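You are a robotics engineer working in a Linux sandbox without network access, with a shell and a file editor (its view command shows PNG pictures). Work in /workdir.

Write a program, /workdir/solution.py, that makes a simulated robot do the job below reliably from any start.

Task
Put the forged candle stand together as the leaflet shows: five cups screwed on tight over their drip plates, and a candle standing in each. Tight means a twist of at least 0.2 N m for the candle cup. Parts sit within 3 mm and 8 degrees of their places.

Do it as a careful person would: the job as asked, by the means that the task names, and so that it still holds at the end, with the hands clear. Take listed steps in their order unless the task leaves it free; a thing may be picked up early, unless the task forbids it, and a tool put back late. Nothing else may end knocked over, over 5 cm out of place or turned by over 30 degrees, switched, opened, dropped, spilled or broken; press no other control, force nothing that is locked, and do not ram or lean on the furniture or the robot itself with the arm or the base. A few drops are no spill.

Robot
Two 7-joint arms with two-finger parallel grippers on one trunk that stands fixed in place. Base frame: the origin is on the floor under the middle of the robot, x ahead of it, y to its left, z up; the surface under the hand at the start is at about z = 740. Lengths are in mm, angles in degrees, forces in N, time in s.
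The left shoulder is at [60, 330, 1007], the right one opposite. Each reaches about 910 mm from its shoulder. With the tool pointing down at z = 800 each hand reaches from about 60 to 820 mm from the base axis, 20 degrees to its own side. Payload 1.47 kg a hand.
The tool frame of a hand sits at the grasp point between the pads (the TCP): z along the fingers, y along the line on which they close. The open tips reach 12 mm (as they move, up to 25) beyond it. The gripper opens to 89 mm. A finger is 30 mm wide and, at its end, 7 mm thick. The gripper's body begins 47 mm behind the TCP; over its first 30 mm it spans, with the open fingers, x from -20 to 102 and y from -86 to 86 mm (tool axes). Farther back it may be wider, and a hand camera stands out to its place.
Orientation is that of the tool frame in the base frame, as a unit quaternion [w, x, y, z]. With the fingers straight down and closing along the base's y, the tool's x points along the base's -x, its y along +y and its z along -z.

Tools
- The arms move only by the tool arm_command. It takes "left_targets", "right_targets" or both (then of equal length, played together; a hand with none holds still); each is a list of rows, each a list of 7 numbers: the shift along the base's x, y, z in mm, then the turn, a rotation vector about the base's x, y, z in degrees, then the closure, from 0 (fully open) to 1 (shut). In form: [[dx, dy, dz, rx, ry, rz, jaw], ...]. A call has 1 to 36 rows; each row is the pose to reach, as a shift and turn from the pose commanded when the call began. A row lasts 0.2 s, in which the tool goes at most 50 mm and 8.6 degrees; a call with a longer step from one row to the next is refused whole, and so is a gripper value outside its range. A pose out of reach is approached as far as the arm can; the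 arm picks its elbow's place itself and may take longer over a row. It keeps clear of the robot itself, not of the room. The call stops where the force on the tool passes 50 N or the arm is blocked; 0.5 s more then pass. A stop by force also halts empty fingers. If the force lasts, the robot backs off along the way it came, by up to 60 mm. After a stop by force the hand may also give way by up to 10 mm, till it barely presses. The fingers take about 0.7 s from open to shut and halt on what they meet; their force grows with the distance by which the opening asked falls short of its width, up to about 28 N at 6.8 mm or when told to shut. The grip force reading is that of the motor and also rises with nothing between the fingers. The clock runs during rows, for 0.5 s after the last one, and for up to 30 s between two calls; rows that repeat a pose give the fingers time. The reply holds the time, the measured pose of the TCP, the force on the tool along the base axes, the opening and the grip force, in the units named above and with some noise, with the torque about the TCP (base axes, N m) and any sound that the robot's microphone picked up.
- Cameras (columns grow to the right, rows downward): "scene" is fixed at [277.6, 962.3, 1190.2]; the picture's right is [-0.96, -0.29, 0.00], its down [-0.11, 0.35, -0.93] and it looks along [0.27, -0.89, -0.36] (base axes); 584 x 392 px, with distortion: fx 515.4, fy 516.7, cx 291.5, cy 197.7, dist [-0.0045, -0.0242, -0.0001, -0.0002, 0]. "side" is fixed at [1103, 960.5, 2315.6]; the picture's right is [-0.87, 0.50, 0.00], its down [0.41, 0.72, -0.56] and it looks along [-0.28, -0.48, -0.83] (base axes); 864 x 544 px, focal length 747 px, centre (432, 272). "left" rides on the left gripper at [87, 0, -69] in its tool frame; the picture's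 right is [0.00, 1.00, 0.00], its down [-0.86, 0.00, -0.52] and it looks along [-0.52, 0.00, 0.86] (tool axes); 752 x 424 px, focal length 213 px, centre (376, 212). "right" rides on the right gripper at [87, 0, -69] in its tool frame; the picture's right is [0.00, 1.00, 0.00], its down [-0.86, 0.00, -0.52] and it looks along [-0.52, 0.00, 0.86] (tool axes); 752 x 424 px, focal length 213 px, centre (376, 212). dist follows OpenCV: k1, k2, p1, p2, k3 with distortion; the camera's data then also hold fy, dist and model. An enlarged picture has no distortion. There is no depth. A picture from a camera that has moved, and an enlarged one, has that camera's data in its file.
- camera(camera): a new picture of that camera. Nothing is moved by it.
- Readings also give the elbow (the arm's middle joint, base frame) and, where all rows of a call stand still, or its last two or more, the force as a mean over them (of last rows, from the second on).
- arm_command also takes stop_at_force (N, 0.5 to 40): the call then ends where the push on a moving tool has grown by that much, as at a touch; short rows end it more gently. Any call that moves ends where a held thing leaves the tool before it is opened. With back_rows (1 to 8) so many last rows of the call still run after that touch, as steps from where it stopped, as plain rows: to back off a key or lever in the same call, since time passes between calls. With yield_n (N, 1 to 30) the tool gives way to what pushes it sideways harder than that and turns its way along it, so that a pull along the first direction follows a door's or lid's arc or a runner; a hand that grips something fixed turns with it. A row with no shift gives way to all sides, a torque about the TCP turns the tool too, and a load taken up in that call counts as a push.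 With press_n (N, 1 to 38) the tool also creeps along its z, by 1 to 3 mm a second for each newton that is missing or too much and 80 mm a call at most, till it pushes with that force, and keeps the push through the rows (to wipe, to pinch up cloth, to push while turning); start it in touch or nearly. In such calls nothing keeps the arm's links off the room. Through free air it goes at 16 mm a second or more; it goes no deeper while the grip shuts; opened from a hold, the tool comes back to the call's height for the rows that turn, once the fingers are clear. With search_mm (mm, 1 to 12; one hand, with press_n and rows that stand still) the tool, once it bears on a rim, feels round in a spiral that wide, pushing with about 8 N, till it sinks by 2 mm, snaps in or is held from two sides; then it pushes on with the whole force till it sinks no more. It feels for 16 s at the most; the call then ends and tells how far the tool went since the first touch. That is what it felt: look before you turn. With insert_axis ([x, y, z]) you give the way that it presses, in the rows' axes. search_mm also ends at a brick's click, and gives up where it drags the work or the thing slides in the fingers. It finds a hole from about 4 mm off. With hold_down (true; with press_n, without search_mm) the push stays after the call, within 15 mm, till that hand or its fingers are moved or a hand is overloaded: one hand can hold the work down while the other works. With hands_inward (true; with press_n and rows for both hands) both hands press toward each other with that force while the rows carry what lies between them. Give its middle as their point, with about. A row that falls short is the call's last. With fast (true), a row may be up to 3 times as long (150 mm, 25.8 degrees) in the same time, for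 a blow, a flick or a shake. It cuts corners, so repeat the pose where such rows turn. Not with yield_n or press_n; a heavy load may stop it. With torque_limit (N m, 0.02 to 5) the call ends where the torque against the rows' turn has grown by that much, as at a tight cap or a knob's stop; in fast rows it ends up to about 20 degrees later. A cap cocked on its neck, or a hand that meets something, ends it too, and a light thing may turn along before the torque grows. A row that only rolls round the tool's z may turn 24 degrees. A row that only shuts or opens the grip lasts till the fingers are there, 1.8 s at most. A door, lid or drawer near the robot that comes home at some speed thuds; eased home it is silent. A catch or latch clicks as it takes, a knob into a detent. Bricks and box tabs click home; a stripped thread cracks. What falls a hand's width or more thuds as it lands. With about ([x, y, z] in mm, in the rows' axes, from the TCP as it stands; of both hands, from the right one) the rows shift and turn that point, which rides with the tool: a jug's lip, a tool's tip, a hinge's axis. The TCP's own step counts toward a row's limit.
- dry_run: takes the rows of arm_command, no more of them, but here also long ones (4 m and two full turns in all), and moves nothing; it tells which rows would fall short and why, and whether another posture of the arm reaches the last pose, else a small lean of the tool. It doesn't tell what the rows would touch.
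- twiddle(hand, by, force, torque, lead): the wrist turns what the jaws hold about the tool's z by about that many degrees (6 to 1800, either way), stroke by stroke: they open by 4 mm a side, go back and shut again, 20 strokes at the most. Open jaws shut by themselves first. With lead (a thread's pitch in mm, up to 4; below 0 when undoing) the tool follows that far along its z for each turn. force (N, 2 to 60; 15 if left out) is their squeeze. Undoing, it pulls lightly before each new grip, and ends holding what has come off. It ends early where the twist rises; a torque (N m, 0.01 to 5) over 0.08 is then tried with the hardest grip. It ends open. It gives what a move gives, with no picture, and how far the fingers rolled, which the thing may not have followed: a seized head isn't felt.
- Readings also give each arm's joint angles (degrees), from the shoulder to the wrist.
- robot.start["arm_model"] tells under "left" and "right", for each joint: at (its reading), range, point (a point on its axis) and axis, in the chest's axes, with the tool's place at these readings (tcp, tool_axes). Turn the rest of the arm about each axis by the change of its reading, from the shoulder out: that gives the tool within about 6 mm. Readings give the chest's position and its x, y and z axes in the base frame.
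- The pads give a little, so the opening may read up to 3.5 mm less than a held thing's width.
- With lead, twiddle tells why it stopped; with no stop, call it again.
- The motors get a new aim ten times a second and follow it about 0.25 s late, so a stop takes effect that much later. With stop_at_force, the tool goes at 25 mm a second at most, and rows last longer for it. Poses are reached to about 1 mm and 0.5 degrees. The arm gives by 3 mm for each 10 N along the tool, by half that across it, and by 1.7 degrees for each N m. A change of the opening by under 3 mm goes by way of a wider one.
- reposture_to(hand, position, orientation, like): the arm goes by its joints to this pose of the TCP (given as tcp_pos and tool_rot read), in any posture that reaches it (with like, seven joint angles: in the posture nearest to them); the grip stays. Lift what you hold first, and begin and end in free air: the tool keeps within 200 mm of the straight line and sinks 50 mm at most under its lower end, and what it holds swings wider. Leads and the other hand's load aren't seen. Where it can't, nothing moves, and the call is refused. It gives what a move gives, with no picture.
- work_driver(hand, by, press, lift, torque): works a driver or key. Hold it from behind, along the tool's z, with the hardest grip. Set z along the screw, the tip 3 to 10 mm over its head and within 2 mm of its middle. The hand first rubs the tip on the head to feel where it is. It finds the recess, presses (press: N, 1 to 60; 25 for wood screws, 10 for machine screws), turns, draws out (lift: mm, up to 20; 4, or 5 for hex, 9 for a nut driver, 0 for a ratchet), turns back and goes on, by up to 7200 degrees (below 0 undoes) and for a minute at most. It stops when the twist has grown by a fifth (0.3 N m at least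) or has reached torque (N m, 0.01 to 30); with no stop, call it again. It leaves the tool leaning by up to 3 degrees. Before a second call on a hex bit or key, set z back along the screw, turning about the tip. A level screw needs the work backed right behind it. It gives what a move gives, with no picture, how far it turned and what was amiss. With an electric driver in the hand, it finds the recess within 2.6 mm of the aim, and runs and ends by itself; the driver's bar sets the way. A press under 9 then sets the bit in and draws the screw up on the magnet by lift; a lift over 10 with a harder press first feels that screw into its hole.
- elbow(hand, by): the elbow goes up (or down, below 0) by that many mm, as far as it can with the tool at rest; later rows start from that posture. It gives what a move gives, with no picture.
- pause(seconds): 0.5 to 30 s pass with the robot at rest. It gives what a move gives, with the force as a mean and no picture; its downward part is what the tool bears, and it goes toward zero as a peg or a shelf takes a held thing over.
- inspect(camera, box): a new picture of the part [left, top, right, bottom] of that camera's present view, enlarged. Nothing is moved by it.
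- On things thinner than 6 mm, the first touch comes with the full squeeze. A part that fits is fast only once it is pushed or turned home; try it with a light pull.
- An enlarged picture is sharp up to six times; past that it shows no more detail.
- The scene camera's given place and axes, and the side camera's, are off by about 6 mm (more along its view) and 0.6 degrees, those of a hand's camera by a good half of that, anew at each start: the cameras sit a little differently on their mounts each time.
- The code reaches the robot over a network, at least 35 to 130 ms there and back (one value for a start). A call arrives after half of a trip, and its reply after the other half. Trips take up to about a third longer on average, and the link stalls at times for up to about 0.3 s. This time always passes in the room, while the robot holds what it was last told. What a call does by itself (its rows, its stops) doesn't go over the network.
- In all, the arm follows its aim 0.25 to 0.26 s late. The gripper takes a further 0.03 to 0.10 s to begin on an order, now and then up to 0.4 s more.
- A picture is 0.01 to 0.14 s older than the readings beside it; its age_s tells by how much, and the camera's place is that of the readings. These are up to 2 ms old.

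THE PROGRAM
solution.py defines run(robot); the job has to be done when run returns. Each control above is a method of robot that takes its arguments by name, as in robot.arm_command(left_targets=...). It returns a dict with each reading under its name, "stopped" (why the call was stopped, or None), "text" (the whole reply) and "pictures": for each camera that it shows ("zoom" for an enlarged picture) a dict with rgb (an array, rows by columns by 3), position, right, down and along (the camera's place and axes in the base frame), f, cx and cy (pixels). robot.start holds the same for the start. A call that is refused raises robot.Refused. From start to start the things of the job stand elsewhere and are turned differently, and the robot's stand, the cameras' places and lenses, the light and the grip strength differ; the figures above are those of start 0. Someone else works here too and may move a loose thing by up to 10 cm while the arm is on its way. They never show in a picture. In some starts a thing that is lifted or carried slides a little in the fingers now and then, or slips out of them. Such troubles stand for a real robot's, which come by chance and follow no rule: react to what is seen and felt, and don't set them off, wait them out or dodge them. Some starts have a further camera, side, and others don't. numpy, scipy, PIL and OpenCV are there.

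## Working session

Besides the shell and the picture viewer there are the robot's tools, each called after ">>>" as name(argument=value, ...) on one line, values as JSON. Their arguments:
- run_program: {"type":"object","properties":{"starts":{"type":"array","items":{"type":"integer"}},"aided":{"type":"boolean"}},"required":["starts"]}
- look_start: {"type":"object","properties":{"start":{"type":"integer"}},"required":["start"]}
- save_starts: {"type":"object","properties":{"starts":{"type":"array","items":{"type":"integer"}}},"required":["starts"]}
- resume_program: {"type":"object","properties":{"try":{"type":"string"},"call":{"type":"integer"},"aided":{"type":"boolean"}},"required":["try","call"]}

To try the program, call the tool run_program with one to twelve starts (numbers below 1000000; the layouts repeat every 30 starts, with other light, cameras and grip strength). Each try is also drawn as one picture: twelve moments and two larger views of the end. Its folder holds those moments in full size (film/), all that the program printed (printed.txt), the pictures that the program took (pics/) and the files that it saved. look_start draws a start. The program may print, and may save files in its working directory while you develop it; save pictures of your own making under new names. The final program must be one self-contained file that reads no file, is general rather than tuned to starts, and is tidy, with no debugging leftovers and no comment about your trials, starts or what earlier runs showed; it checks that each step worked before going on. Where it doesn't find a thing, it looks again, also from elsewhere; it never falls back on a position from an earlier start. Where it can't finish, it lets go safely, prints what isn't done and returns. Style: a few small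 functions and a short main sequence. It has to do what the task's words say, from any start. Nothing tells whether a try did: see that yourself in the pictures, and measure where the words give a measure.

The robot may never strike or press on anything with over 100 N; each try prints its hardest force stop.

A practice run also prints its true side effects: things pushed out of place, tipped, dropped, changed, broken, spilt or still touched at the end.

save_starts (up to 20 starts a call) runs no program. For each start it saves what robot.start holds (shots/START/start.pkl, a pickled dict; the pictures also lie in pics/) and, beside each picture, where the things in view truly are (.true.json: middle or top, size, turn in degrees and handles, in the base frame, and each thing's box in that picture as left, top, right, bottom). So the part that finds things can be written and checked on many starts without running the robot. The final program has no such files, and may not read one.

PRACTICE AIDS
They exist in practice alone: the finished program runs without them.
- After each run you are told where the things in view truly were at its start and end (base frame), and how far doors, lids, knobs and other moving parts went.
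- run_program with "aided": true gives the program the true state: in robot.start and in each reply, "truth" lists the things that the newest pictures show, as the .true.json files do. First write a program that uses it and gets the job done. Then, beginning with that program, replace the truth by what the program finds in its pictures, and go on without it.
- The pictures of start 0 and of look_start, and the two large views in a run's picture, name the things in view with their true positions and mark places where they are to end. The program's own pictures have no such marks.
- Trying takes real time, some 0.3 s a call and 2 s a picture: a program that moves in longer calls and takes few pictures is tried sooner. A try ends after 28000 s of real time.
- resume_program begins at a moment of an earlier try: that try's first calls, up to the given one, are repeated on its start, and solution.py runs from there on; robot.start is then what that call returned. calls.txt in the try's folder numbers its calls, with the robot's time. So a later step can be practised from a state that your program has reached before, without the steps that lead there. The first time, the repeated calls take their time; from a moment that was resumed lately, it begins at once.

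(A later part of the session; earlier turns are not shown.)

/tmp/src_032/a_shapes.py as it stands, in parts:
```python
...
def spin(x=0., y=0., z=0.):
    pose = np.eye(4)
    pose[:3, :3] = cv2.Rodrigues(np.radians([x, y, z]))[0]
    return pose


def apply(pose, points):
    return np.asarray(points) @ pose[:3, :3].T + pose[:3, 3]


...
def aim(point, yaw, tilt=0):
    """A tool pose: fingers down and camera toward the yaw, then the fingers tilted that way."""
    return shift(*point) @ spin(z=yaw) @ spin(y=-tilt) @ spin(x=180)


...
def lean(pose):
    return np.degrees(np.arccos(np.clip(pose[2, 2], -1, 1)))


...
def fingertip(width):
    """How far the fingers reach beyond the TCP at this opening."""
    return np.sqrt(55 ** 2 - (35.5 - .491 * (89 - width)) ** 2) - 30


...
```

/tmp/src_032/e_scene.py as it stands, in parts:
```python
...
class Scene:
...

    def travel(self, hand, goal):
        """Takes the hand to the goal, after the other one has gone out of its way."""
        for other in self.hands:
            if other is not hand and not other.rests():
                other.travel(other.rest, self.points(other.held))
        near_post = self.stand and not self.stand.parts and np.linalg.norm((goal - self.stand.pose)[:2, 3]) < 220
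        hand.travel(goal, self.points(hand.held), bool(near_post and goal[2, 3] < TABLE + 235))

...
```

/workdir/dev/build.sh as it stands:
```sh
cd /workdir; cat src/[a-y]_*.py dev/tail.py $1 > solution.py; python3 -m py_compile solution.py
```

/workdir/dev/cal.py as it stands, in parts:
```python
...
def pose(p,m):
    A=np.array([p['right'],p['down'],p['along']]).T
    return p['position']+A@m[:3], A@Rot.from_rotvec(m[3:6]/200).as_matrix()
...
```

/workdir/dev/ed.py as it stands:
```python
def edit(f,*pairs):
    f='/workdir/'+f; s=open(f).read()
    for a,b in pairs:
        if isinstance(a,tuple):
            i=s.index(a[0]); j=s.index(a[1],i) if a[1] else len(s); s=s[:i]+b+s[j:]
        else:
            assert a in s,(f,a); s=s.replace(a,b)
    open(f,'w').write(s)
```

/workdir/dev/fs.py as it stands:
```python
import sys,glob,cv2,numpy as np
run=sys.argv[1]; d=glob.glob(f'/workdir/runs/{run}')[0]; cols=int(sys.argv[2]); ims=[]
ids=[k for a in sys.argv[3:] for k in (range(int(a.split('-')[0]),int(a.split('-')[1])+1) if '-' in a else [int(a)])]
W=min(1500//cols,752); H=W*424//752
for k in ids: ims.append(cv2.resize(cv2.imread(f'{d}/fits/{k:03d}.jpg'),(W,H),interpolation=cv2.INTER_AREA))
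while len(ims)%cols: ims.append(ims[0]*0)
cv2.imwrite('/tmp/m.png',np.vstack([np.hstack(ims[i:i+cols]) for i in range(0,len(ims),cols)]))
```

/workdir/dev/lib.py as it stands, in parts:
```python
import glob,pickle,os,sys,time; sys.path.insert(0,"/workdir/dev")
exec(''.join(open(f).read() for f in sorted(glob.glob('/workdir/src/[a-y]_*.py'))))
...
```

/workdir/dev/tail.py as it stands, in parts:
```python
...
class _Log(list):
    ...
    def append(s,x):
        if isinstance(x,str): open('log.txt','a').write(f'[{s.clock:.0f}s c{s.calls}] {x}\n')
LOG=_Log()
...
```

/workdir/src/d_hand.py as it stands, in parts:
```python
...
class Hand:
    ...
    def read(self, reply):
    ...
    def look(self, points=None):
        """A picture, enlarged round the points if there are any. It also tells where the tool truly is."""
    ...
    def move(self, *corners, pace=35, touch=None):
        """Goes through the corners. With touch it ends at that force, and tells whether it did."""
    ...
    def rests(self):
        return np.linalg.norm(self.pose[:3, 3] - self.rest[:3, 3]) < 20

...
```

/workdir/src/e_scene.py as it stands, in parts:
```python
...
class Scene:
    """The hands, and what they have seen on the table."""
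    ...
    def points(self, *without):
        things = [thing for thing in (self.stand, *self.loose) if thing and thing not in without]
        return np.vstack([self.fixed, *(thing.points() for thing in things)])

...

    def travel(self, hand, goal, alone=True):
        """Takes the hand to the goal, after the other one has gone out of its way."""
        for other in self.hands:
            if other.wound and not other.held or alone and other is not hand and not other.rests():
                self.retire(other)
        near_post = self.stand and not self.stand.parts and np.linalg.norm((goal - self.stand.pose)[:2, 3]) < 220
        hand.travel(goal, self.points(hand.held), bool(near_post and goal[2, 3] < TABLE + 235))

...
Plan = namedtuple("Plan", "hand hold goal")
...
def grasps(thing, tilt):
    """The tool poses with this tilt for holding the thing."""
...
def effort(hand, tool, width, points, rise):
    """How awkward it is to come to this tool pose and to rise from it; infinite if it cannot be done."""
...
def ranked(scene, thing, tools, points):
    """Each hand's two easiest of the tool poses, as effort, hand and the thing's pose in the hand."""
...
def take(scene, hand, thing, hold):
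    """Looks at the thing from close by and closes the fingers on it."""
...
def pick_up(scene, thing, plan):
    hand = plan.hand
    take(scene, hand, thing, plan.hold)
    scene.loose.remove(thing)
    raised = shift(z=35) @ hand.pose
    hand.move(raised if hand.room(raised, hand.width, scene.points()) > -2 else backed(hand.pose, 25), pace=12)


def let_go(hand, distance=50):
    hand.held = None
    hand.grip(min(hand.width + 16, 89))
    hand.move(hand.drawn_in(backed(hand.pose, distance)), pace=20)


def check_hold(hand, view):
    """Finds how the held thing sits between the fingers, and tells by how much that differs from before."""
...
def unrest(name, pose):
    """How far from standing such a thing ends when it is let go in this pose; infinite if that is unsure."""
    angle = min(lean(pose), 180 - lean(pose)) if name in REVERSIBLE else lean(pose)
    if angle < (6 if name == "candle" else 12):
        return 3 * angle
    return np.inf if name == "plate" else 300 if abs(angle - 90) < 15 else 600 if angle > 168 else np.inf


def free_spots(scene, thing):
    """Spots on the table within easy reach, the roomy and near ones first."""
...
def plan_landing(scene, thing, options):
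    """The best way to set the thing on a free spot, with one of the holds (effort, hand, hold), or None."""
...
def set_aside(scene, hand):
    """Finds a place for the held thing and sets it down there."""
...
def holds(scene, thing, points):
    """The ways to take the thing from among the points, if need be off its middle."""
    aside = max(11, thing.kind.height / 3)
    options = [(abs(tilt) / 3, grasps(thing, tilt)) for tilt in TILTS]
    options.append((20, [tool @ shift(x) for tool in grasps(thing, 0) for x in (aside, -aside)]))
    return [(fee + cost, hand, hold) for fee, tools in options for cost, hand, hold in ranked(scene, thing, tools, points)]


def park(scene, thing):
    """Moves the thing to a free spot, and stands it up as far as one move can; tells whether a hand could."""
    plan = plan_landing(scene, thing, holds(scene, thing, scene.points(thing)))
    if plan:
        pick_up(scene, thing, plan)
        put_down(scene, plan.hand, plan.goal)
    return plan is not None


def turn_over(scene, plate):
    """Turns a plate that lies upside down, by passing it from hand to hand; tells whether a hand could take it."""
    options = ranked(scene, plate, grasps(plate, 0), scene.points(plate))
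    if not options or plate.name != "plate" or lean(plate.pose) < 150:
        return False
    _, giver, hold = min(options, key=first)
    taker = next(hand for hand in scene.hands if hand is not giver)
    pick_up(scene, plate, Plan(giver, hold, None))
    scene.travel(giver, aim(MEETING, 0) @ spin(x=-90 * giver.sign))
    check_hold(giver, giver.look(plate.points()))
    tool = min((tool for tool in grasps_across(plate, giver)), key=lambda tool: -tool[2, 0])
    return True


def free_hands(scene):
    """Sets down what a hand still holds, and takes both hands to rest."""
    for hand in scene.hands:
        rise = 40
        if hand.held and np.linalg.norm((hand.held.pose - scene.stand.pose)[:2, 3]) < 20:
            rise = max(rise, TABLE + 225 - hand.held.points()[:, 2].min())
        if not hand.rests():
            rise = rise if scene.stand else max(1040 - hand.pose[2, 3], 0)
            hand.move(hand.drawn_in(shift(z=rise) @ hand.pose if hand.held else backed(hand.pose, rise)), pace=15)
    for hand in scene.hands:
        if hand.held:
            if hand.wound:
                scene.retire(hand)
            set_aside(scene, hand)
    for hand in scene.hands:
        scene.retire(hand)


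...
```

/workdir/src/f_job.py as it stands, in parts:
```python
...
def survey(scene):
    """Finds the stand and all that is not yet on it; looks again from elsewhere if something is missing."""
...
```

```bash
cd /workdir && cat > /tmp/e.py <<'E'
import sys; sys.path.insert(0,'/workdir/dev')
from ed import edit
edit('src/e_scene.py',
("def travel(self, hand, goal, alone=True):","def travel(self, hand, goal):"),
("if other.wound and not other.held or alone and other is not hand and not other.rests():","if not other.held and (other.wound or other is not hand and not other.rests()):"),
(("def turn_over(scene, plate):","def free_hands("),'''def turn_over(scene, plate):
    """Turns a plate that lies upside down, by passing it from hand to hand; tells whether a hand could take it."""
    options = ranked(scene, plate, grasps(plate, 0), scene.points(plate))
    if not options:
        return False
    _, giver, hold = min(options, key=first)
    taker = next(hand for hand in scene.hands if hand is not giver)
    facing = spin(x=180) @ spin(z=90 * giver.sign)
    meetings = [aim(spot, -90 * giver.sign, 90) @ spin(z=-45 * giver.sign)
                for spot in np.mgrid[450:651:50, 0:1, 920:1101:60].reshape(3, -1).T]
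    meeting = min(meetings, key=lambda tool: tool[2, 3] / 10 + sum(
        effort(hand, pose, 70, scene.points(), 0) for hand, pose in ((giver, tool), (taker, tool @ facing))))
    pick_up(scene, plate, Plan(giver, hold, None))
    scene.travel(giver, meeting)
    check_hold(giver, giver.look(plate.points()))
    tool = giver.pose @ facing
    tool[:3, 3] = apply(plate.pose, (0, 0, plate.kind.grip + fingertip(plate.kind.width) - plate.kind.depth))
    take(scene, taker, plate, np.linalg.inv(tool) @ plate.pose)
    let_go(giver, 80)
    set_aside(scene, taker)
    return True


'''),
('return np.inf if name == "plate" else 300 if abs(angle - 90) < 15 else 600 if angle > 168 else np.inf','return 600 if angle > 168 else 300 if abs(angle - 90) < 15 and name != "plate" else np.inf'),
('''could."""
    plan = plan_landing(scene, thing, holds(''','''could."""
    if thing.name == "plate" and lean(thing.pose) > 150:
        return turn_over(scene, thing)
    plan = plan_landing(scene, thing, holds('''),
)
E
python3 /tmp/e.py; cat > /tmp/t.py <<'E'
exec(open('/workdir/dev/lib.py').read())
for s in(1,-1):
    t=aim((500,0,1000),-90*s,90)@spin(z=-45*s); print(t[:3,:3].T, (t@spin(x=180)@spin(z=90*s))[:3,:3].T)
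E
python3 /tmp/t.py; grep -E 'DROP|found|TROUBLE|mount' runs/032_start31/log.txt | cut -c1-150 | head -40
```

```text
[[ 0.71 -0.    0.71]
 [-0.71  0.    0.71]
 [-0.   -1.   -0.  ]] [[ 0.71 -0.   -0.71]
 [-0.71  0.   -0.71]
 [ 0.    1.   -0.  ]]
[[ 0.71 -0.    0.71]
 [ 0.71 -0.   -0.71]
 [ 0.    1.   -0.  ]] [[ 0.71 -0.   -0.71]
 [ 0.71 -0.    0.71]
 [-0.   -1.    0.  ]]
[115s c42] found 20 of 20 lacking {} lowest candle [401 384 745] 0 0.70; candle [425 334 745] 0 0.99
[178s c63] DROP cup row 12 of 17 at [651.7 479.3 874. ]
[180s c65] TROUBLE the cup left the fingers
[280s c105] found 20 of 20 lacking {} lowest candle [401 384 745] 0 0.84; candle [449 284 745] 0 0.99
[361s c131] mount sleeve cpu 97
[387s c147] mount long arm cpu 98
[434s c175] mount collar cpu 103
[458s c191] mount short arm cpu 105
[475s c200] DROP short arm row 5 of 22 at [678.9 270.1 841.3]
[477s c202] TROUBLE the short arm left the fingers
[570s c244] found 17 of 17 lacking {} lowest candle [403 385 746] 1 0.84*; candle [449 283 745] 0 1.01
[570s c244] mount short arm cpu 184
[634s c264] mount spindle cpu 187
[660s c280] mount plate cpu 191
[698s c305] mount plate cpu 196
[725s c321] mount plate cpu 200
[743s c329] DROP plate row 14 of 14 at [458.7 -96.5 978.9]
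[745s c331] TROUBLE the plate left the fingers
[850s c378] found 13 of 13 lacking {} lowest candle [402 386 746] 1 0.75*; plate [ 557 -181  748] 179 1.51*
[850s c378] mount plate cpu 261
[902s c394] mount plate cpu 265
[928s c403] DROP plate row 10 of 22 at [ 690.6 -188.6  869.4]
[930s c405] TROUBLE the plate left the fingers
[1037s c453] found 12 of 12 lacking {} lowest candle [403 380 746] 4 0.70*; plate [ 709 -220  749] 5 1.30*; plate [ 557 -181  748] 179 1.45*
[1037s c453] mount plate cpu 319
[1081s c469] mount plate cpu 321
[1101s c474] TROUBLE no hand can take the plate
[1199s c520] found 11 of 11 lacking {} lowest candle [403 385 746] 1 0.74*; plate [ 592 -245  748] 180 1.70*
[1199s c520] mount plate cpu 371
[1236s c525] TROUBLE no hand can take the plate
[1337s c571] found 11 of 11 lacking {} lowest candle [402 385 746] 0 0.75*; plate [ 593 -314  748] 179 1.74*
[1337s c571] mount plate cpu 433
[1380s c576] TROUBLE no hand can take the plate
[1488s c622] found 11 of 11 lacking {} lowest candle [401 386 746] 2 0.75*; plate [ 568 -361  748] 179 1.67*
[1488s c622] mount plate cpu 502
[1531s c627] TROUBLE no hand can take the plate
[1633s c673] found 11 of 11 lacking {} lowest plate [ 509 -411  748] 179 1.68*; candle [401 385 745] 0 0.72
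[1633s c673] mount plate cpu 565
[1675s c678] TROUBLE no hand can take the plate
```

```bash
cd /workdir && cat > dev/x_flip.py <<'E'

def experiment(robot):
    sc=Scene(robot); free_hands(sc); survey(sc); rng=np.random.default_rng(int(_time.time()*1000)%2**31+_os.getpid())
    for k in range(3):
        try:
            t=[t for t in sc.loose if t.name=='plate' and not t.fallen][0]
            _,h,hold=min(ranked(sc,t,grasps(t,-25),sc.points(t)) or ranked(sc,t,grasps(t,0),sc.points(t)),key=first)
            pick_up(sc,t,Plan(h,hold,None))
            sp=free_spots(sc,t)[:300]; sp=sp[rng.permutation(len(sp))[:25]]
            _,g=min(((effort(h,g,70,sc.points(),0),g) for s in sp for y in range(0,360,30) for g in [aim((*s,800),y,88)]),key=first)
            sc.travel(h,g); h.move(g@spin(y=10)); let_go(h)
        except Trouble as e: LOG.append(f'TROUBLE setup {e}')
        sc.upset=True; free_hands(sc); survey(sc)
        for t in [t for t in sc.loose if t.name=='plate' and lean(t.pose)>150]:
            try:
                LOG.append(f'NOTE flip {t.pose[:3,3]}'); LOG.append(f'NOTE flipped {park(sc,t)}')
            except Trouble as e: LOG.append(f'TROUBLE {e}'); free_hands(sc)
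    free_hands(sc); survey(sc)
E
sh dev/build.sh dev/x_flip.py
```

```text
(no output)
```

>>> run_program(starts=[1,5,10], aided=true)

```text
start 1: the program ran to its end; ended at 738 s after 264 calls; force stops 0; side effects: none; picture: runs/033_start1/film.png
truly, at the start (base frame, mm): candle stand foot middle [791.0, 110.0, 840.0], turned -178.0 degrees; twisted sleeve middle [498.0, 43.0, 771.0], turned -47.0 degrees; long scrolled arm middle [937.0, 344.0, 768.0], turned -43.0 degrees; brass collar middle [604.0, 325.0, 753.0], turned 87.0 degrees; short scrolled arm middle [740.0, 350.0, 765.0], turned -91.0 degrees; bright spindle middle [639.0, 199.0, 763.0], turned 106.0 degrees; drip plate middle [700.0, -189.0, 760.0], turned -92.0 degrees; candle middle [402.0, 385.0, 791.0], turned -65.0 degrees; drip plate middle [697.0, -279.0, 760.0], turned -92.0 degrees; candle middle [426.0, 335.0, 791.0], turned -65.0 degrees; drip plate middle [694.0, -369.0, 760.0], turned -92.0 degrees; candle middle [450.0, 284.0, 791.0], turned -65.0 degrees; drip plate middle [778.0, -236.0, 760.0], turned -92.0 degrees; candle middle [473.0, 233.0, 791.0], turned -65.0 degrees; drip plate middle [776.0, -326.0, 760.0], turned -92.0 degrees; candle middle [497.0, 182.0, 791.0], turned -65.0 degrees
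truly, at the end (base frame, mm): candle stand foot middle [791.0, 110.0, 840.0], turned -178.0 degrees; twisted sleeve middle [498.0, 43.0, 771.0], turned -47.0 degrees; long scrolled arm middle [937.0, 344.0, 768.0], turned -43.0 degrees; brass collar middle [604.0, 325.0, 753.0], turned 87.0 degrees; short scrolled arm middle [740.0, 350.0, 765.0], turned -91.0 degrees; bright spindle middle [639.0, 199.0, 763.0], turned 106.0 degrees; drip plate middle [512.0, -125.0, 744.0], turned 14.0 degrees; candle middle [402.0, 385.0, 791.0], turned -65.0 degrees; drip plate middle [417.0, -388.0, 744.0], turned -16.0 degrees; candle middle [426.0, 335.0, 791.0], turned -65.0 degrees; drip plate middle [694.0, -369.0, 760.0], turned -92.0 degrees; candle middle [450.0, 284.0, 791.0], turned -65.0 degrees; drip plate middle [536.0, -511.0, 744.0], turned 105.0 degrees; candle middle [473.0, 233.0, 791.0], turned -65.0 degrees; drip plate middle [776.0, -326.0, 760.0], turned -92.0 degrees; candle middle [497.0, 182.0, 791.0], turned -65.0 degrees

start 5: the program ran to its end; ended at 579 s after 246 calls; force stops 0; side effects: none; picture: runs/033_start5/film.png
truly, at the start (base frame, mm): candle stand foot middle [676.0, 1.0, 840.0], turned 144.0 degrees; twisted sleeve middle [503.0, -44.0, 771.0], turned -177.0 degrees; long scrolled arm middle [866.0, 119.0, 768.0], turned 97.0 degrees; brass collar middle [459.0, 340.0, 753.0], turned -77.0 degrees; short scrolled arm middle [676.0, 259.0, 765.0], turned 58.0 degrees; bright spindle middle [687.0, 403.0, 763.0], turned -71.0 degrees; drip plate middle [690.0, -188.0, 760.0], turned -82.0 degrees; candle middle [525.0, 432.0, 791.0], turned -90.0 degrees; drip plate middle [703.0, -277.0, 760.0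], turned -82.0 degrees; candle middle [525.0, 376.0, 791.0], turned -90.0 degrees; drip plate middle [715.0, -366.0, 760.0], turned -82.0 degrees; candle middle [525.0, 320.0, 791.0], turned -90.0 degrees; drip plate middle [775.0, -221.0, 760.0], turned -82.0 degrees; candle middle [525.0, 264.0, 791.0], turned -90.0 degrees; drip plate middle [788.0, -310.0, 760.0], turned -82.0 degrees; candle middle [525.0, 208.0, 791.0], turned -90.0 degrees
truly, at the end (base frame, mm): candle stand foot middle [676.0, 1.0, 840.0], turned 144.0 degrees; twisted sleeve middle [503.0, -44.0, 771.0], turned -177.0 degrees; long scrolled arm middle [866.0, 119.0, 768.0], turned 97.0 degrees; brass collar middle [459.0, 340.0, 753.0], turned -77.0 degrees; short scrolled arm middle [676.0, 259.0, 765.0], turned 58.0 degrees; bright spindle middle [687.0, 403.0, 763.0], turned -71.0 degrees; drip plate middle [441.0, -173.0, 744.0], turned 30.0 degrees; candle middle [525.0, 432.0, 791.0], turned -90.0 degrees; drip plate middle [417.0, -341.0, 744.0], turned -1.0 degrees; candle middle [525.0, 376.0, 791.0], turned -90.0 degrees; drip plate middle [563.0, -555.0, 744.0], turned -29.0 degrees; candle middle [525.0, 320.0, 791.0], turned -90.0 degrees; drip plate middle [775.0, -221.0, 760.0], turned -82.0 degrees; candle middle [525.0, 264.0, 791.0], turned -90.0 degrees; drip plate middle [788.0, -310.0, 760.0], turned -82.0 degrees; candle middle [525.0, 208.0, 791.0], turned -90.0 degrees

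start 10: the program ran to its end; ended at 583 s after 247 calls; force stops 0; side effects: none; picture: runs/033_start10/film.png
truly, at the start (base frame, mm): candle stand foot middle [440.0, 169.0, 840.0], turned 9.0 degrees; twisted sleeve middle [840.0, 432.0, 771.0], turned 34.0 degrees; long scrolled arm middle [773.0, 442.0, 768.0], turned -94.0 degrees; brass collar middle [670.0, 36.0, 753.0], turned 147.0 degrees; short scrolled arm middle [686.0, 407.0, 765.0], turned 77.0 degrees; bright spindle middle [587.0, 465.0, 763.0], turned -96.0 degrees; drip plate middle [661.0, -67.0, 760.0], turned -70.0 degrees; candle middle [526.0, 536.0, 791.0], turned -104.0 degrees; drip plate middle [692.0, -152.0, 760.0], turned -70.0 degrees; candle middle [513.0, 482.0, 791.0], turned -104.0 degrees; drip plate middle [723.0, -236.0, 760.0], turned -70.0 degrees; candle middle [500.0, 428.0, 791.0], turned -104.0 degrees; drip plate middle [751.0, -81.0, 760.0], turned -70.0 degrees; candle middle [486.0, 373.0, 791.0], turned -104.0 degrees; drip plate middle [783.0, -166.0, 760.0], turned -70.0 degrees; candle middle [473.0, 319.0, 791.0], turned -104.0 degrees
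truly, at the end (base frame, mm): candle stand foot middle [440.0, 169.0, 840.0], turned 9.0 degrees; twisted sleeve middle [840.0, 432.0, 771.0], turned 34.0 degrees; long scrolled arm middle [773.0, 442.0, 768.0], turned -94.0 degrees; brass collar middle [670.0, 36.0, 753.0], turned 147.0 degrees; short scrolled arm middle [686.0, 407.0, 765.0], turned 77.0 degrees; bright spindle middle [587.0, 465.0, 763.0], turned -96.0 degrees; drip plate middle [417.0, -364.0, 744.0], turned -8.0 degrees; candle middle [526.0, 536.0, 791.0], turned -104.0 degrees; drip plate middle [692.0, -152.0, 760.0], turned -69.0 degrees; candle middle [513.0, 482.0, 791.0], turned -104.0 degrees; drip plate middle [563.0, -440.0, 744.0], turned 180.0 degrees; candle middle [500.0, 428.0, 791.0], turned -104.0 degrees; drip plate middle [585.0, -296.0, 744.0], turned 135.0 degrees; candle middle [486.0, 373.0, 791.0], turned -104.0 degrees; drip plate middle [783.0, -166.0, 760.0], turned -69.0 degrees; candle middle [473.0, 319.0, 791.0], turned -104.0 degrees
```

```bash
cd /workdir; grep -h -v 'fit#.*confirm\|fixture\|turned\|stand 0\|free_hands' runs/033_start*/log.txt | cut -c1-200 | head -70
```

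```text
[112s c43]   fit#0 look_down_post 1.32 at [790.9 110.  740. ] moved [-0.9 -0.2  0.   0.   0.   0. ]
[112s c43] found 20 of 20 lacking {} lowest candle [401 385 745] 0 0.77; candle [449 284 745] 0 1.01
[112s c43] take plate right [ 700.1 -188.6  778.8] yaw -75 tilt 25
[132s c48]   fit#1 sight 1.04 at [ 700.9 -189.2  756. ] moved [0.6 0.1 0.  0.  0.  0. ]
[138s c52] TROUBLE setup no clear way for the right hand
[145s c54]   fit#2 check_hold 1.09 at [ 700.5 -188.6  829.5] moved [-0.1 -0.4 -0.4  0.1 -1.1 -0.2]
[145s c54] put_down plate at [ 512.7 -124.9  740.2] lean 1 [ 511.6 -125.4  763.4] yaw 30 tilt 25
[149s c56]   fit#3 check_hold 1.16 at [ 512.6 -124.5  775.3] moved [ 0.1  0.  -0.   0.  -0.   0.1]
[260s c102]   fit#4 look_down_post 1.33 at [790.5 110.2 740. ] moved [-1.3  0.2  0.   0.   0.   0. ]
[260s c102] found 20 of 20 lacking {} lowest candle [402 382 746] 2 0.73*; plate [ 512 -126  740] 1 1.49*
[260s c102] take plate right [ 779.6 -237.2  778.8] yaw 135 tilt 25
[304s c108]   fit#5 sight 0.97 at [ 779.1 -236.5  756. ] moved [0.1 0.2 0.  0.  0.  0. ]
[310s c112] TROUBLE setup no clear way for the right hand
[318s c114]   fit#6 check_hold 0.98 at [ 779.8 -235.7  832.1] moved [ 0.1  0.4 -0.3  0.5  0.2 -0.2]
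[318s c114] put_down plate at [ 537.  -511.3  740.1] lean 1 [ 536.4 -510.6  763.2] yaw -30 tilt 25
[326s c117]   fit#7 check_hold 1.16 at [ 536.9 -511.9  774.9] moved [ 0.2 -0.1  0.1  0.   0.1 -0.2]
[436s c163]   fit#8 look_down_post 1.29 at [790.6 110.  740. ] moved [-1.2 -0.1  0.   0.   0.   0. ]
[436s c163] found 20 of 20 lacking {} lowest plate [ 537 -512  740] 2 1.44*; plate [ 512 -126  740] 1 1.49*
[436s c163] take plate right [ 697.4 -278.2  778.8] yaw -75 tilt 25
[477s c168]   fit#9 sight 1.04 at [ 697.8 -279.   756. ] moved [ 0.3 -0.1  0.   0.   0.   0. ]
[484s c172] TROUBLE setup no clear way for the right hand
[491s c174]   fit#10 check_hold 1.09 at [ 697.6 -278.   830. ] moved [-0.2  0.1 -0.1  0.3 -0.9 -0.4]
[491s c174] put_down plate at [ 417.4 -388.4  740.2] lean 1 [ 416.8 -388.2  763.1] yaw 0 tilt 25
[494s c176]   fit#11 check_hold 1.19 at [ 417.2 -388.4  774.6] moved [ 0.  -0.  -0.  -0.1 -0.  -0.2]
[604s c222]   fit#12 look_down_post 1.31 at [790.8 110.1 740. ] moved [-1.  -0.1  0.   0.   0.   0. ]
[604s c222] found 20 of 20 lacking {} lowest candle [390 368 749] 15 0.62*; plate [ 537 -512  739] 2 1.44*; plate [ 418 -388  739] 0 1.44*; plate [ 512 -125  740] 1 1.50*
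[738s c264]   fit#13 look_down_post 1.33 at [790.6 110.1 740. ] moved [-0.9  0.2  0.   0.   0.   0. ]
[738s c264] found 20 of 20 lacking {} lowest candle [402 382 746] 3 0.76*; plate [ 537 -512  739] 2 1.44*; plate [ 418 -388  739] 1 1.46*; plate [ 512 -126  740] 1 1.49*
[738s c264] end cpu 270 rss 330
[87s c41]   fit#0 look_down_post 1.24 at [439.9 168.6 740. ] moved [-0.5 -0.1  0.   0.   0.   0. ]
[87s c41] found 20 of 20 lacking {} lowest candle [526 536 745] 0 1.02; candle [513 482 745] 0 1.02
[87s c41] take plate right [751.8 -82.2 778.8] yaw 150 tilt 25
[99s c44]   fit#1 sight 1.02 at [750.3 -81.5 756. ] moved [-0.9  0.4  0.   0.   0.   0. ]
[106s c48] TROUBLE setup no clear way for the right hand
[115s c50]   fit#2 check_hold 0.91 at [748.6 -81.6 828.9] moved [-0.9  0.9  0.5  0.5 -0.5  0.2]
[115s c50] put_down plate at [ 585.4 -295.6  740.1] lean 1 [ 583.4 -295.2  762.4] yaw 0 tilt 25
[121s c53]   fit#3 check_hold 1.17 at [ 584.7 -295.6  773.9] moved [-0.6  0.1 -0.2  0.2  0.4  0.2]
[192s c95] stand 1.03
[202s c97]   fit#4 look_down_post 1.28 at [440.1 168.8 740. ] moved [-0.3 -0.1  0.   0.   0.   0. ]
[202s c97] found 20 of 20 lacking {} lowest plate [ 585 -297  739] 1 1.52*; candle [527 536 745] 0 1.00
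[202s c97] take plate right [ 723.3 -236.9  778.8] yaw 105 tilt 25
[237s c100]   fit#5 sight 1.00 at [ 723.1 -235.8  756. ] moved [-0.   0.5  0.   0.   0.   0. ]
[243s c104] TROUBLE setup no clear way for the right hand
[250s c106]   fit#6 check_hold 0.91 at [ 724.5 -233.6  829. ] moved [-0.1  0.1  0.7  0.1 -0.2  0. ]
[250s c106] put_down plate at [ 562.6 -439.5  740. ] lean 0 [ 561.8 -439.6  762.2] yaw 0 tilt 25
[255s c108]   fit#7 check_hold 1.13 at [ 561.3 -439.3  775.2] moved [-0.6 -0.2 -0.2 -0.   0.3 -0. ]
[326s c150] stand 1.03
[338s c152]   fit#8 look_down_post 1.25 at [440.  168.6 740. ] moved [-0.5 -0.3  0.   0.   0.   0. ]
[338s c152] found 20 of 20 lacking {} lowest plate [ 585 -297  740] 1 1.51*; plate [ 563 -441  740] 1 1.54*
[338s c152] take plate right [660.1 -66.9 778.8] yaw -60 tilt 25
[373s c155]   fit#9 sight 0.99 at [660.1 -68.3 756. ] moved [-0.3 -0.8  0.   0.   0.   0. ]
[380s c159] TROUBLE setup no clear way for the right hand
[387s c161]   fit#10 check_hold 1.04 at [658.3 -69.1 830.7] moved [-0.4  0.2 -0.7 -0.4  0.8  0.4]
[387s c161] put_down plate at [ 417.8 -364.5  740.2] lean 1 [ 417.3 -364.2  763.6] yaw 0 tilt 25
[391s c163]   fit#11 check_hold 1.07 at [ 416.  -365.7  772.7] moved [-0.  -0.  -0.  -0.1 -0.   0.1]
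[462s c205] stand 1.02
[473s c207]   fit#12 look_down_post 1.30 at [440.2 168.7 740. ] moved [-0.2 -0.2  0.   0.   0.   0. ]
[473s c207] found 20 of 20 lacking {} lowest plate [ 417 -364  740] 1 1.51*; plate [ 585 -297  740] 0 1.51*; plate [ 563 -441  739] 1 1.53*
[570s c245] stand 1.03
[582s c247]   fit#13 look_down_post 1.26 at [440.1 168.7 740. ] moved [-0.3 -0.2  0.   0.   0.   0. ]
[582s c247] found 20 of 20 lacking {} lowest plate [ 417 -364  740] 0 1.48*; plate [ 585 -297  739] 1 1.51*; plate [ 563 -441  739] 2 1.52*
[582s c247] end cpu 276 rss 318
[84s c41]   fit#0 look_down_post 1.07 at [675.8   0.4 740. ] moved [ 0.2 -0.1  0.   0.   0.   0. ]
[84s c41] found 20 of 20 lacking {} lowest candle [525 431 745] 0 1.01; candle [525 375 745] 0 1.03
[84s c41] take plate right [ 701.1 -276.2  778.8] yaw -75 tilt 25
[97s c44]   fit#1 sight 1.13 at [ 701.6 -277.3  756. ] moved [ 0.3 -0.3  0.   0.   0.   0. ]
[103s c48] TROUBLE setup no clear way for the right hand
[111s c50]   fit#2 check_hold 1.04 at [ 702.3 -277.   830.8] moved [ 0.1  0.4  0.3  0.2 -0.2 -0.1]
[111s c50] put_down plate at [ 417.4 -340.5  740. ] lean 0 [ 416.9 -340.7  762.5] yaw 0 tilt 25
[114s c52]   fit#3 check_hold 1.14 at [ 417.  -339.7  775.5] moved [ 0.1 -0.   0.   0.  -0.1 -0.1]
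```

```bash
cd /workdir && python3 - <<'E'
s=open('/workdir/src/e_scene.py').read(); f=s[s.index('def turn_over'):s.index('def free_hands')]
f=f.replace('def turn_over','def turn_down').replace('plate.kind.grip + fingertip(plate.kind.width) - plate.kind.depth','plate.kind.grip - fingertip(plate.kind.width) + 1.5')
open('/workdir/dev/x_flip.py','w').write('\n'+f+'''
def experiment(robot):
    sc=Scene(robot); free_hands(sc); survey(sc)
    for k in range(3):
        try:
            t=[t for t in sc.loose if t.name=='plate' and not t.fallen and t.pose[2,3]>750 and ranked(sc,t,grasps(t,0),sc.points(t))][0]
            LOG.append(f'NOTE down {turn_down(sc,t)}')
        except Trouble as e: LOG.append(f'TROUBLE setup {e}'); free_hands(sc)
        for t in [t for t in sc.loose if t.name=='plate' and lean(t.pose)>150]:
            try:
                LOG.append(f'NOTE flip {t.pose[:3,3]}'); LOG.append(f'NOTE flipped {park(sc,t)}')
            except Trouble as e: LOG.append(f'TROUBLE {e}'); free_hands(sc)
    sc.upset=True; free_hands(sc); survey(sc)
''')
E
sh dev/build.sh dev/x_flip.py
```

```text
(no output)
```

>>> run_program(starts=[5,10], aided=true)

```text
start 5: the program ran to its end; ended at 84 s after 41 calls; force stops 0; side effects: none; picture: runs/034_start5/film.png
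truly, at the start (base frame, mm): candle stand foot middle [676.0, 1.0, 840.0], turned 144.0 degrees; twisted sleeve middle [503.0, -44.0, 771.0], turned -177.0 degrees; long scrolled arm middle [866.0, 119.0, 768.0], turned 97.0 degrees; brass collar middle [459.0, 340.0, 753.0], turned -77.0 degrees; short scrolled arm middle [676.0, 259.0, 765.0], turned 58.0 degrees; bright spindle middle [687.0, 403.0, 763.0], turned -71.0 degrees; drip plate middle [690.0, -188.0, 760.0], turned -82.0 degrees; candle middle [525.0, 432.0, 791.0], turned -90.0 degrees; drip plate middle [703.0, -277.0, 760.0], turned -82.0 degrees; candle middle [525.0, 376.0, 791.0], turned -90.0 degrees; drip plate middle [715.0, -366.0, 760.0], turned -82.0 degrees; candle middle [525.0, 320.0, 791.0], turned -90.0 degrees; drip plate middle [775.0, -221.0, 760.0], turned -82.0 degrees; candle middle [525.0, 264.0, 791.0], turned -90.0 degrees; drip plate middle [788.0, -310.0, 760.0], turned -82.0 degrees; candle middle [525.0, 208.0, 791.0], turned -90.0 degrees
truly, at the end (base frame, mm): candle stand foot middle [628.0, 16.0, 840.0], turned 144.0 degrees; twisted sleeve middle [503.0, -44.0, 771.0], turned -177.0 degrees; long scrolled arm middle [866.0, 119.0, 768.0], turned 97.0 degrees; brass collar middle [459.0, 340.0, 753.0], turned -77.0 degrees; short scrolled arm middle [676.0, 259.0, 765.0], turned 58.0 degrees; bright spindle middle [687.0, 403.0, 763.0], turned -71.0 degrees; drip plate middle [690.0, -188.0, 760.0], turned -82.0 degrees; candle middle [525.0, 432.0, 791.0], turned -90.0 degrees; drip plate middle [703.0, -277.0, 760.0], turned -82.0 degrees; candle middle [525.0, 376.0, 791.0], turned -90.0 degrees; drip plate middle [715.0, -366.0, 760.0], turned -82.0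 degrees; candle middle [525.0, 320.0, 791.0], turned -90.0 degrees; drip plate middle [775.0, -221.0, 760.0], turned -82.0 degrees; candle middle [525.0, 264.0, 791.0], turned -90.0 degrees; drip plate middle [788.0, -310.0, 760.0], turned -82.0 degrees; candle middle [525.0, 208.0, 791.0], turned -90.0 degrees
crash

start 10: the program ran to its end; ended at 163 s after 76 calls; force stops 1, the hardest at 50 N; side effects: none; picture: runs/034_start10/film.png
truly, at the start (base frame, mm): candle stand foot middle [440.0, 169.0, 840.0], turned 9.0 degrees; twisted sleeve middle [840.0, 432.0, 771.0], turned 34.0 degrees; long scrolled arm middle [773.0, 442.0, 768.0], turned -94.0 degrees; brass collar middle [670.0, 36.0, 753.0], turned 147.0 degrees; short scrolled arm middle [686.0, 407.0, 765.0], turned 77.0 degrees; bright spindle middle [587.0, 465.0, 763.0], turned -96.0 degrees; drip plate middle [661.0, -67.0, 760.0], turned -70.0 degrees; candle middle [526.0, 536.0, 791.0], turned -104.0 degrees; drip plate middle [692.0, -152.0, 760.0], turned -70.0 degrees; candle middle [513.0, 482.0, 791.0], turned -104.0 degrees; drip plate middle [723.0, -236.0, 760.0], turned -70.0 degrees; candle middle [500.0, 428.0, 791.0], turned -104.0 degrees; drip plate middle [751.0, -81.0, 760.0], turned -70.0 degrees; candle middle [486.0, 373.0, 791.0], turned -104.0 degrees; drip plate middle [783.0, -166.0, 760.0], turned -70.0 degrees; candle middle [473.0, 319.0, 791.0], turned -104.0 degrees
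truly, at the end (base frame, mm): candle stand foot middle [440.0, 169.0, 840.0], turned 9.0 degrees; twisted sleeve middle [840.0, 432.0, 771.0], turned 34.0 degrees; long scrolled arm middle [773.0, 442.0, 768.0], turned -94.0 degrees; brass collar middle [670.0, 36.0, 753.0], turned 147.0 degrees; short scrolled arm middle [686.0, 407.0, 765.0], turned 77.0 degrees; bright spindle middle [587.0, 465.0, 763.0], turned -96.0 degrees; drip plate middle [297.0, 15.0, 744.0], turned -60.0 degrees; candle middle [526.0, 536.0, 791.0], turned -104.0 degrees; drip plate middle [692.0, -152.0, 760.0], turned -70.0 degrees; candle middle [513.0, 482.0, 791.0], turned -104.0 degrees; drip plate middle [723.0, -236.0, 760.0], turned -70.0 degrees; candle middle [500.0, 428.0, 791.0], turned -104.0 degrees; drip plate middle [751.0, -81.0, 760.0], turned -70.0 degrees; candle middle [486.0, 373.0, 791.0], turned -104.0 degrees; drip plate middle [783.0, -166.0, 760.0], turned -70.0 degrees; candle middle [473.0, 319.0, 791.0], turned -104.0 degrees
crash
```

```bash
cd /workdir; grep -h -v 'fit#.*\(confirm\|post\)\|fixture\|turned\|stand [01]\|free_hands' runs/034_start*/log.txt | cut -c1-170 | head -70
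```

```text
[88s c41] found 20 of 20 lacking {} lowest candle [526 536 745] 0 0.98; candle [513 482 745] 0 1.00
[88s c41] take plate right [660.3 -67.6 774.3] yaw 30 tilt 0
[100s c44]   fit#1 sight 1.01 at [660.1 -67.3 756. ] moved [-0.2  0.3  0.   0.   0.   0. ]
[111s c50]   fit#2 check_hold 0.91 at [ 450.7   17.4 1039.8] moved [-0.  -1.4  0.   0.   0.2 -0.6]
[111s c50] take plate left [ 450.8   30.6 1039.8] yaw 90 tilt 90
[116s c53]   fit#3 sight 0.41 at [ 450.6   16.6 1039.8] moved [-0.1 -0.8  0.   0.  -0.  -0. ]
[124s c59]   fit#4 check_hold 0.98 at [ 452.8   19.3 1038.3] moved [ 0.9  2.  -0.9 -1.6  0.4 -0. ]
[124s c59] put_down plate at [296.6  17.3 748.7] lean 179 [295.8  18.3 759.9] yaw -60 tilt 0
[149s c65]   fit#5 check_hold 0.85 at [295.5  17.8 783.6] moved [-0.1  0.1 -0.1 -0.3  0.  -0.2]
[154s c69] NOTE down True
[154s c69] NOTE flip [296.6  17.3 748.7]
[154s c69] take plate left [296.4  17.4 761.9] yaw -60 tilt 0
[158s c72]   fit#6 sight 1.17 at [295.   15.  750.5] moved [-1.6 -2.3  1.9 -0.7 -1.2 -0.8]
[162s c75] NOTE stopped in row 1 (left hand): the force on the tool passed its limit at 50 N (the readings are from after the stop); the commanded pose is now the measure
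[162s c75] TROUBLE the fingers missed the plate
[163s c76] NOTE stopped in row 2 (left hand): the held thing left the tool; the commanded pose is now the measured one
[163s c76] end cpu 30 rss 309
[84s c41] CRASH Traceback (most recent call last): | line 1552, in run | line 1581, in experiment | line 1438, in survey | line 921, in look_down_post | <run_path>.Troubl
[84s c41] end cpu 17 rss 287
```

```bash
cd /workdir && grep -E 'c(5[1-8]|6[6-9]|7[0-6])\]' runs/034_start10/moves.txt | cut -c1-250; python3 dev/fs.py 034_start10 2 2 3 4 6
```

```text
[115s c51] left n=17 [ 151.  -489.6  -20.2  -90.    -4.    -4.4    0.9] -> [452.2, 90.5, 1039.6] w=9.8 F=[-0.7, -0.2, -0.8] T=[0.0, -0.03, -0.02] q=[-16   1  15 137  89  91  -3] 
[116s c52] left n=1 [0.  0.  0.  0.  0.  0.  0.2] -> [452.1, 90.4, 1039.6] w=70.9 F=[0.0, 0.7, 0.0] T=[-0.01, 0.01, 0.04] q=[-16   1  15 137  89  91  -3] 
[118s c54] left n=1 [ -0.3 -20.5   0.3  -0.1   0.3   0.    0.2] -> [452.5, 70.2, 1040.9] w=70.9 F=[0.5, 0.4, 0.9] T=[-0.03, 0.0, 0.03] q=[-14   1  16 137  91  89  -3] 
[120s c55] left n=2 [ -0.5 -40.1  -0.3   0.1  -0.1   0.1   0.2] -> [452.1, 30.0, 1039.9] w=70.9 F=[-0.2, -0.1, -0.9] T=[0.0, 0.01, 0.0] q=[-11   2  20 136  96  84  -3] 
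[122s c56] left n=1 [0. 0. 0. 0. 0. 0. 1.] -> [452.1, 30.5, 1039.6] w=51.9 F=[0.1, 0.4, 0.4] T=[-0.01, 0.03, 0.01] q=[-11   2  20 137  96  84  -3] 
[122s c57] right n=1 [0.  0.  0.  0.  0.  0.  0.2] -> [451.4, 0.9, 1039.7] w=68.3 F=[0.2, 1.4, -0.3] T=[0.01, 0.02, -0.01] q=[-64  75  98 140  40  15 -70] 
[124s c58] right n=5 [  0.6 -79.5  -0.2   0.1  -0.    0.    0.2] -> [451.9, -79.5, 1038.7] w=68.3 F=[-0.2, -0.6, 0.1] T=[-0.02, 0.01, 0.0] q=[-80  72  97 143  35  30 -66] 
[150s c66] left n=2 [  0.   -0.5 -13.    0.3  -0.    0.2   1. ] -> [295.4, 17.1, 780.2] w=51.9 F=[0.0, -0.8, -0.4] T=[0.0, -0.04, 0.02] q=[ 18   8  34 145 -10  29   0] 
[152s c67] left n=1 [ -0.    0.2 -29.4  -0.    0.   -0.    1. ] -> [294.1, 16.4, 763.0] w=51.9 F=[0.3, -0.3, 1.1] T=[-0.04, 0.03, -0.02] q=[ 19  12  32 145 -14  26   4] stopped in row 1 (left hand): the force on the tool changed by as much as was ask
[153s c68] left n=1 [0.  0.  0.  0.  0.  0.  0.2] -> [294.1, 16.5, 762.9] w=67.8 F=[0.0, 0.2, -0.3] T=[-0.03, 0.03, 0.02] q=[ 19  12  32 145 -14  26   4] 
[154s c69] left n=3 [ 0.  -0.3 50.   0.   0.   0.   0.2] -> [294.8, 17.9, 814.7] w=67.8 F=[-0.6, 0.7, 0.5] T=[0.0, 0.0, 0.02] q=[ 17   1  36 144  -1  35  -6] 
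[157s c70] left n=3 [ 1.6  0.3  8.6 -0.3  0.  -0.2  0.2] -> [297.3, 17.5, 822.9] w=67.8 F=[-0.1, -0.1, -0.2] T=[0.01, 0.0, -0.02] q=[ 17   0  36 144   0  37  -7] 
[158s c71] left n=1 [0.  0.  0.  0.  0.  0.  0.2] -> [297.3, 17.5, 822.8] w=70.9 F=[0.6, -0.7, -0.3] T=[-0.01, 0.0, -0.02] q=[ 17   0  36 144   0  37  -7] 
[159s c73] left n=1 [ -2.   -2.2 -18.3  -0.1   0.   -0.7   0.2] -> [293.5, 15.1, 804.0] w=70.9 F=[0.0, -0.2, -1.1] T=[0.0, -0.05, -0.01] q=[ 17   3  36 145  -3  33  -5] 
[161s c74] left n=2 [  0.3  -0.  -40.    0.   -0.1   0.1   0.2] -> [294.6, 14.5, 766.4] w=70.9 F=[-0.1, -1.0, -0.2] T=[0.03, 0.02, -0.01] q=[ 19  11  33 145 -13  27   2] 
[162s c75] left n=1 [0. 0. 0. 0. 0. 0. 1.] -> [295.5, 13.4, 772.4] w=0.1 F=[-0.1, 0.0, 0.3] T=[0.01, 0.0, 0.01] q=[ 18  10  33 145 -12  27   1] stopped in row 1 (left hand): the force on the tool passed its limit at 50 N (the readings are from after 
[163s c76] left n=3 [ 0.2 -0.2 41.7 -0.   0.1 -0.1  1. ] -> [295.5, 12.4, 775.2] w=0.1 F=[0.7, -0.6, -1.0] T=[0.04, 0.02, -0.02] q=[ 18  10  34 144 -11  28   0] stopped in row 2 (left hand): the held thing left the tool; the commanded pose is now the
```

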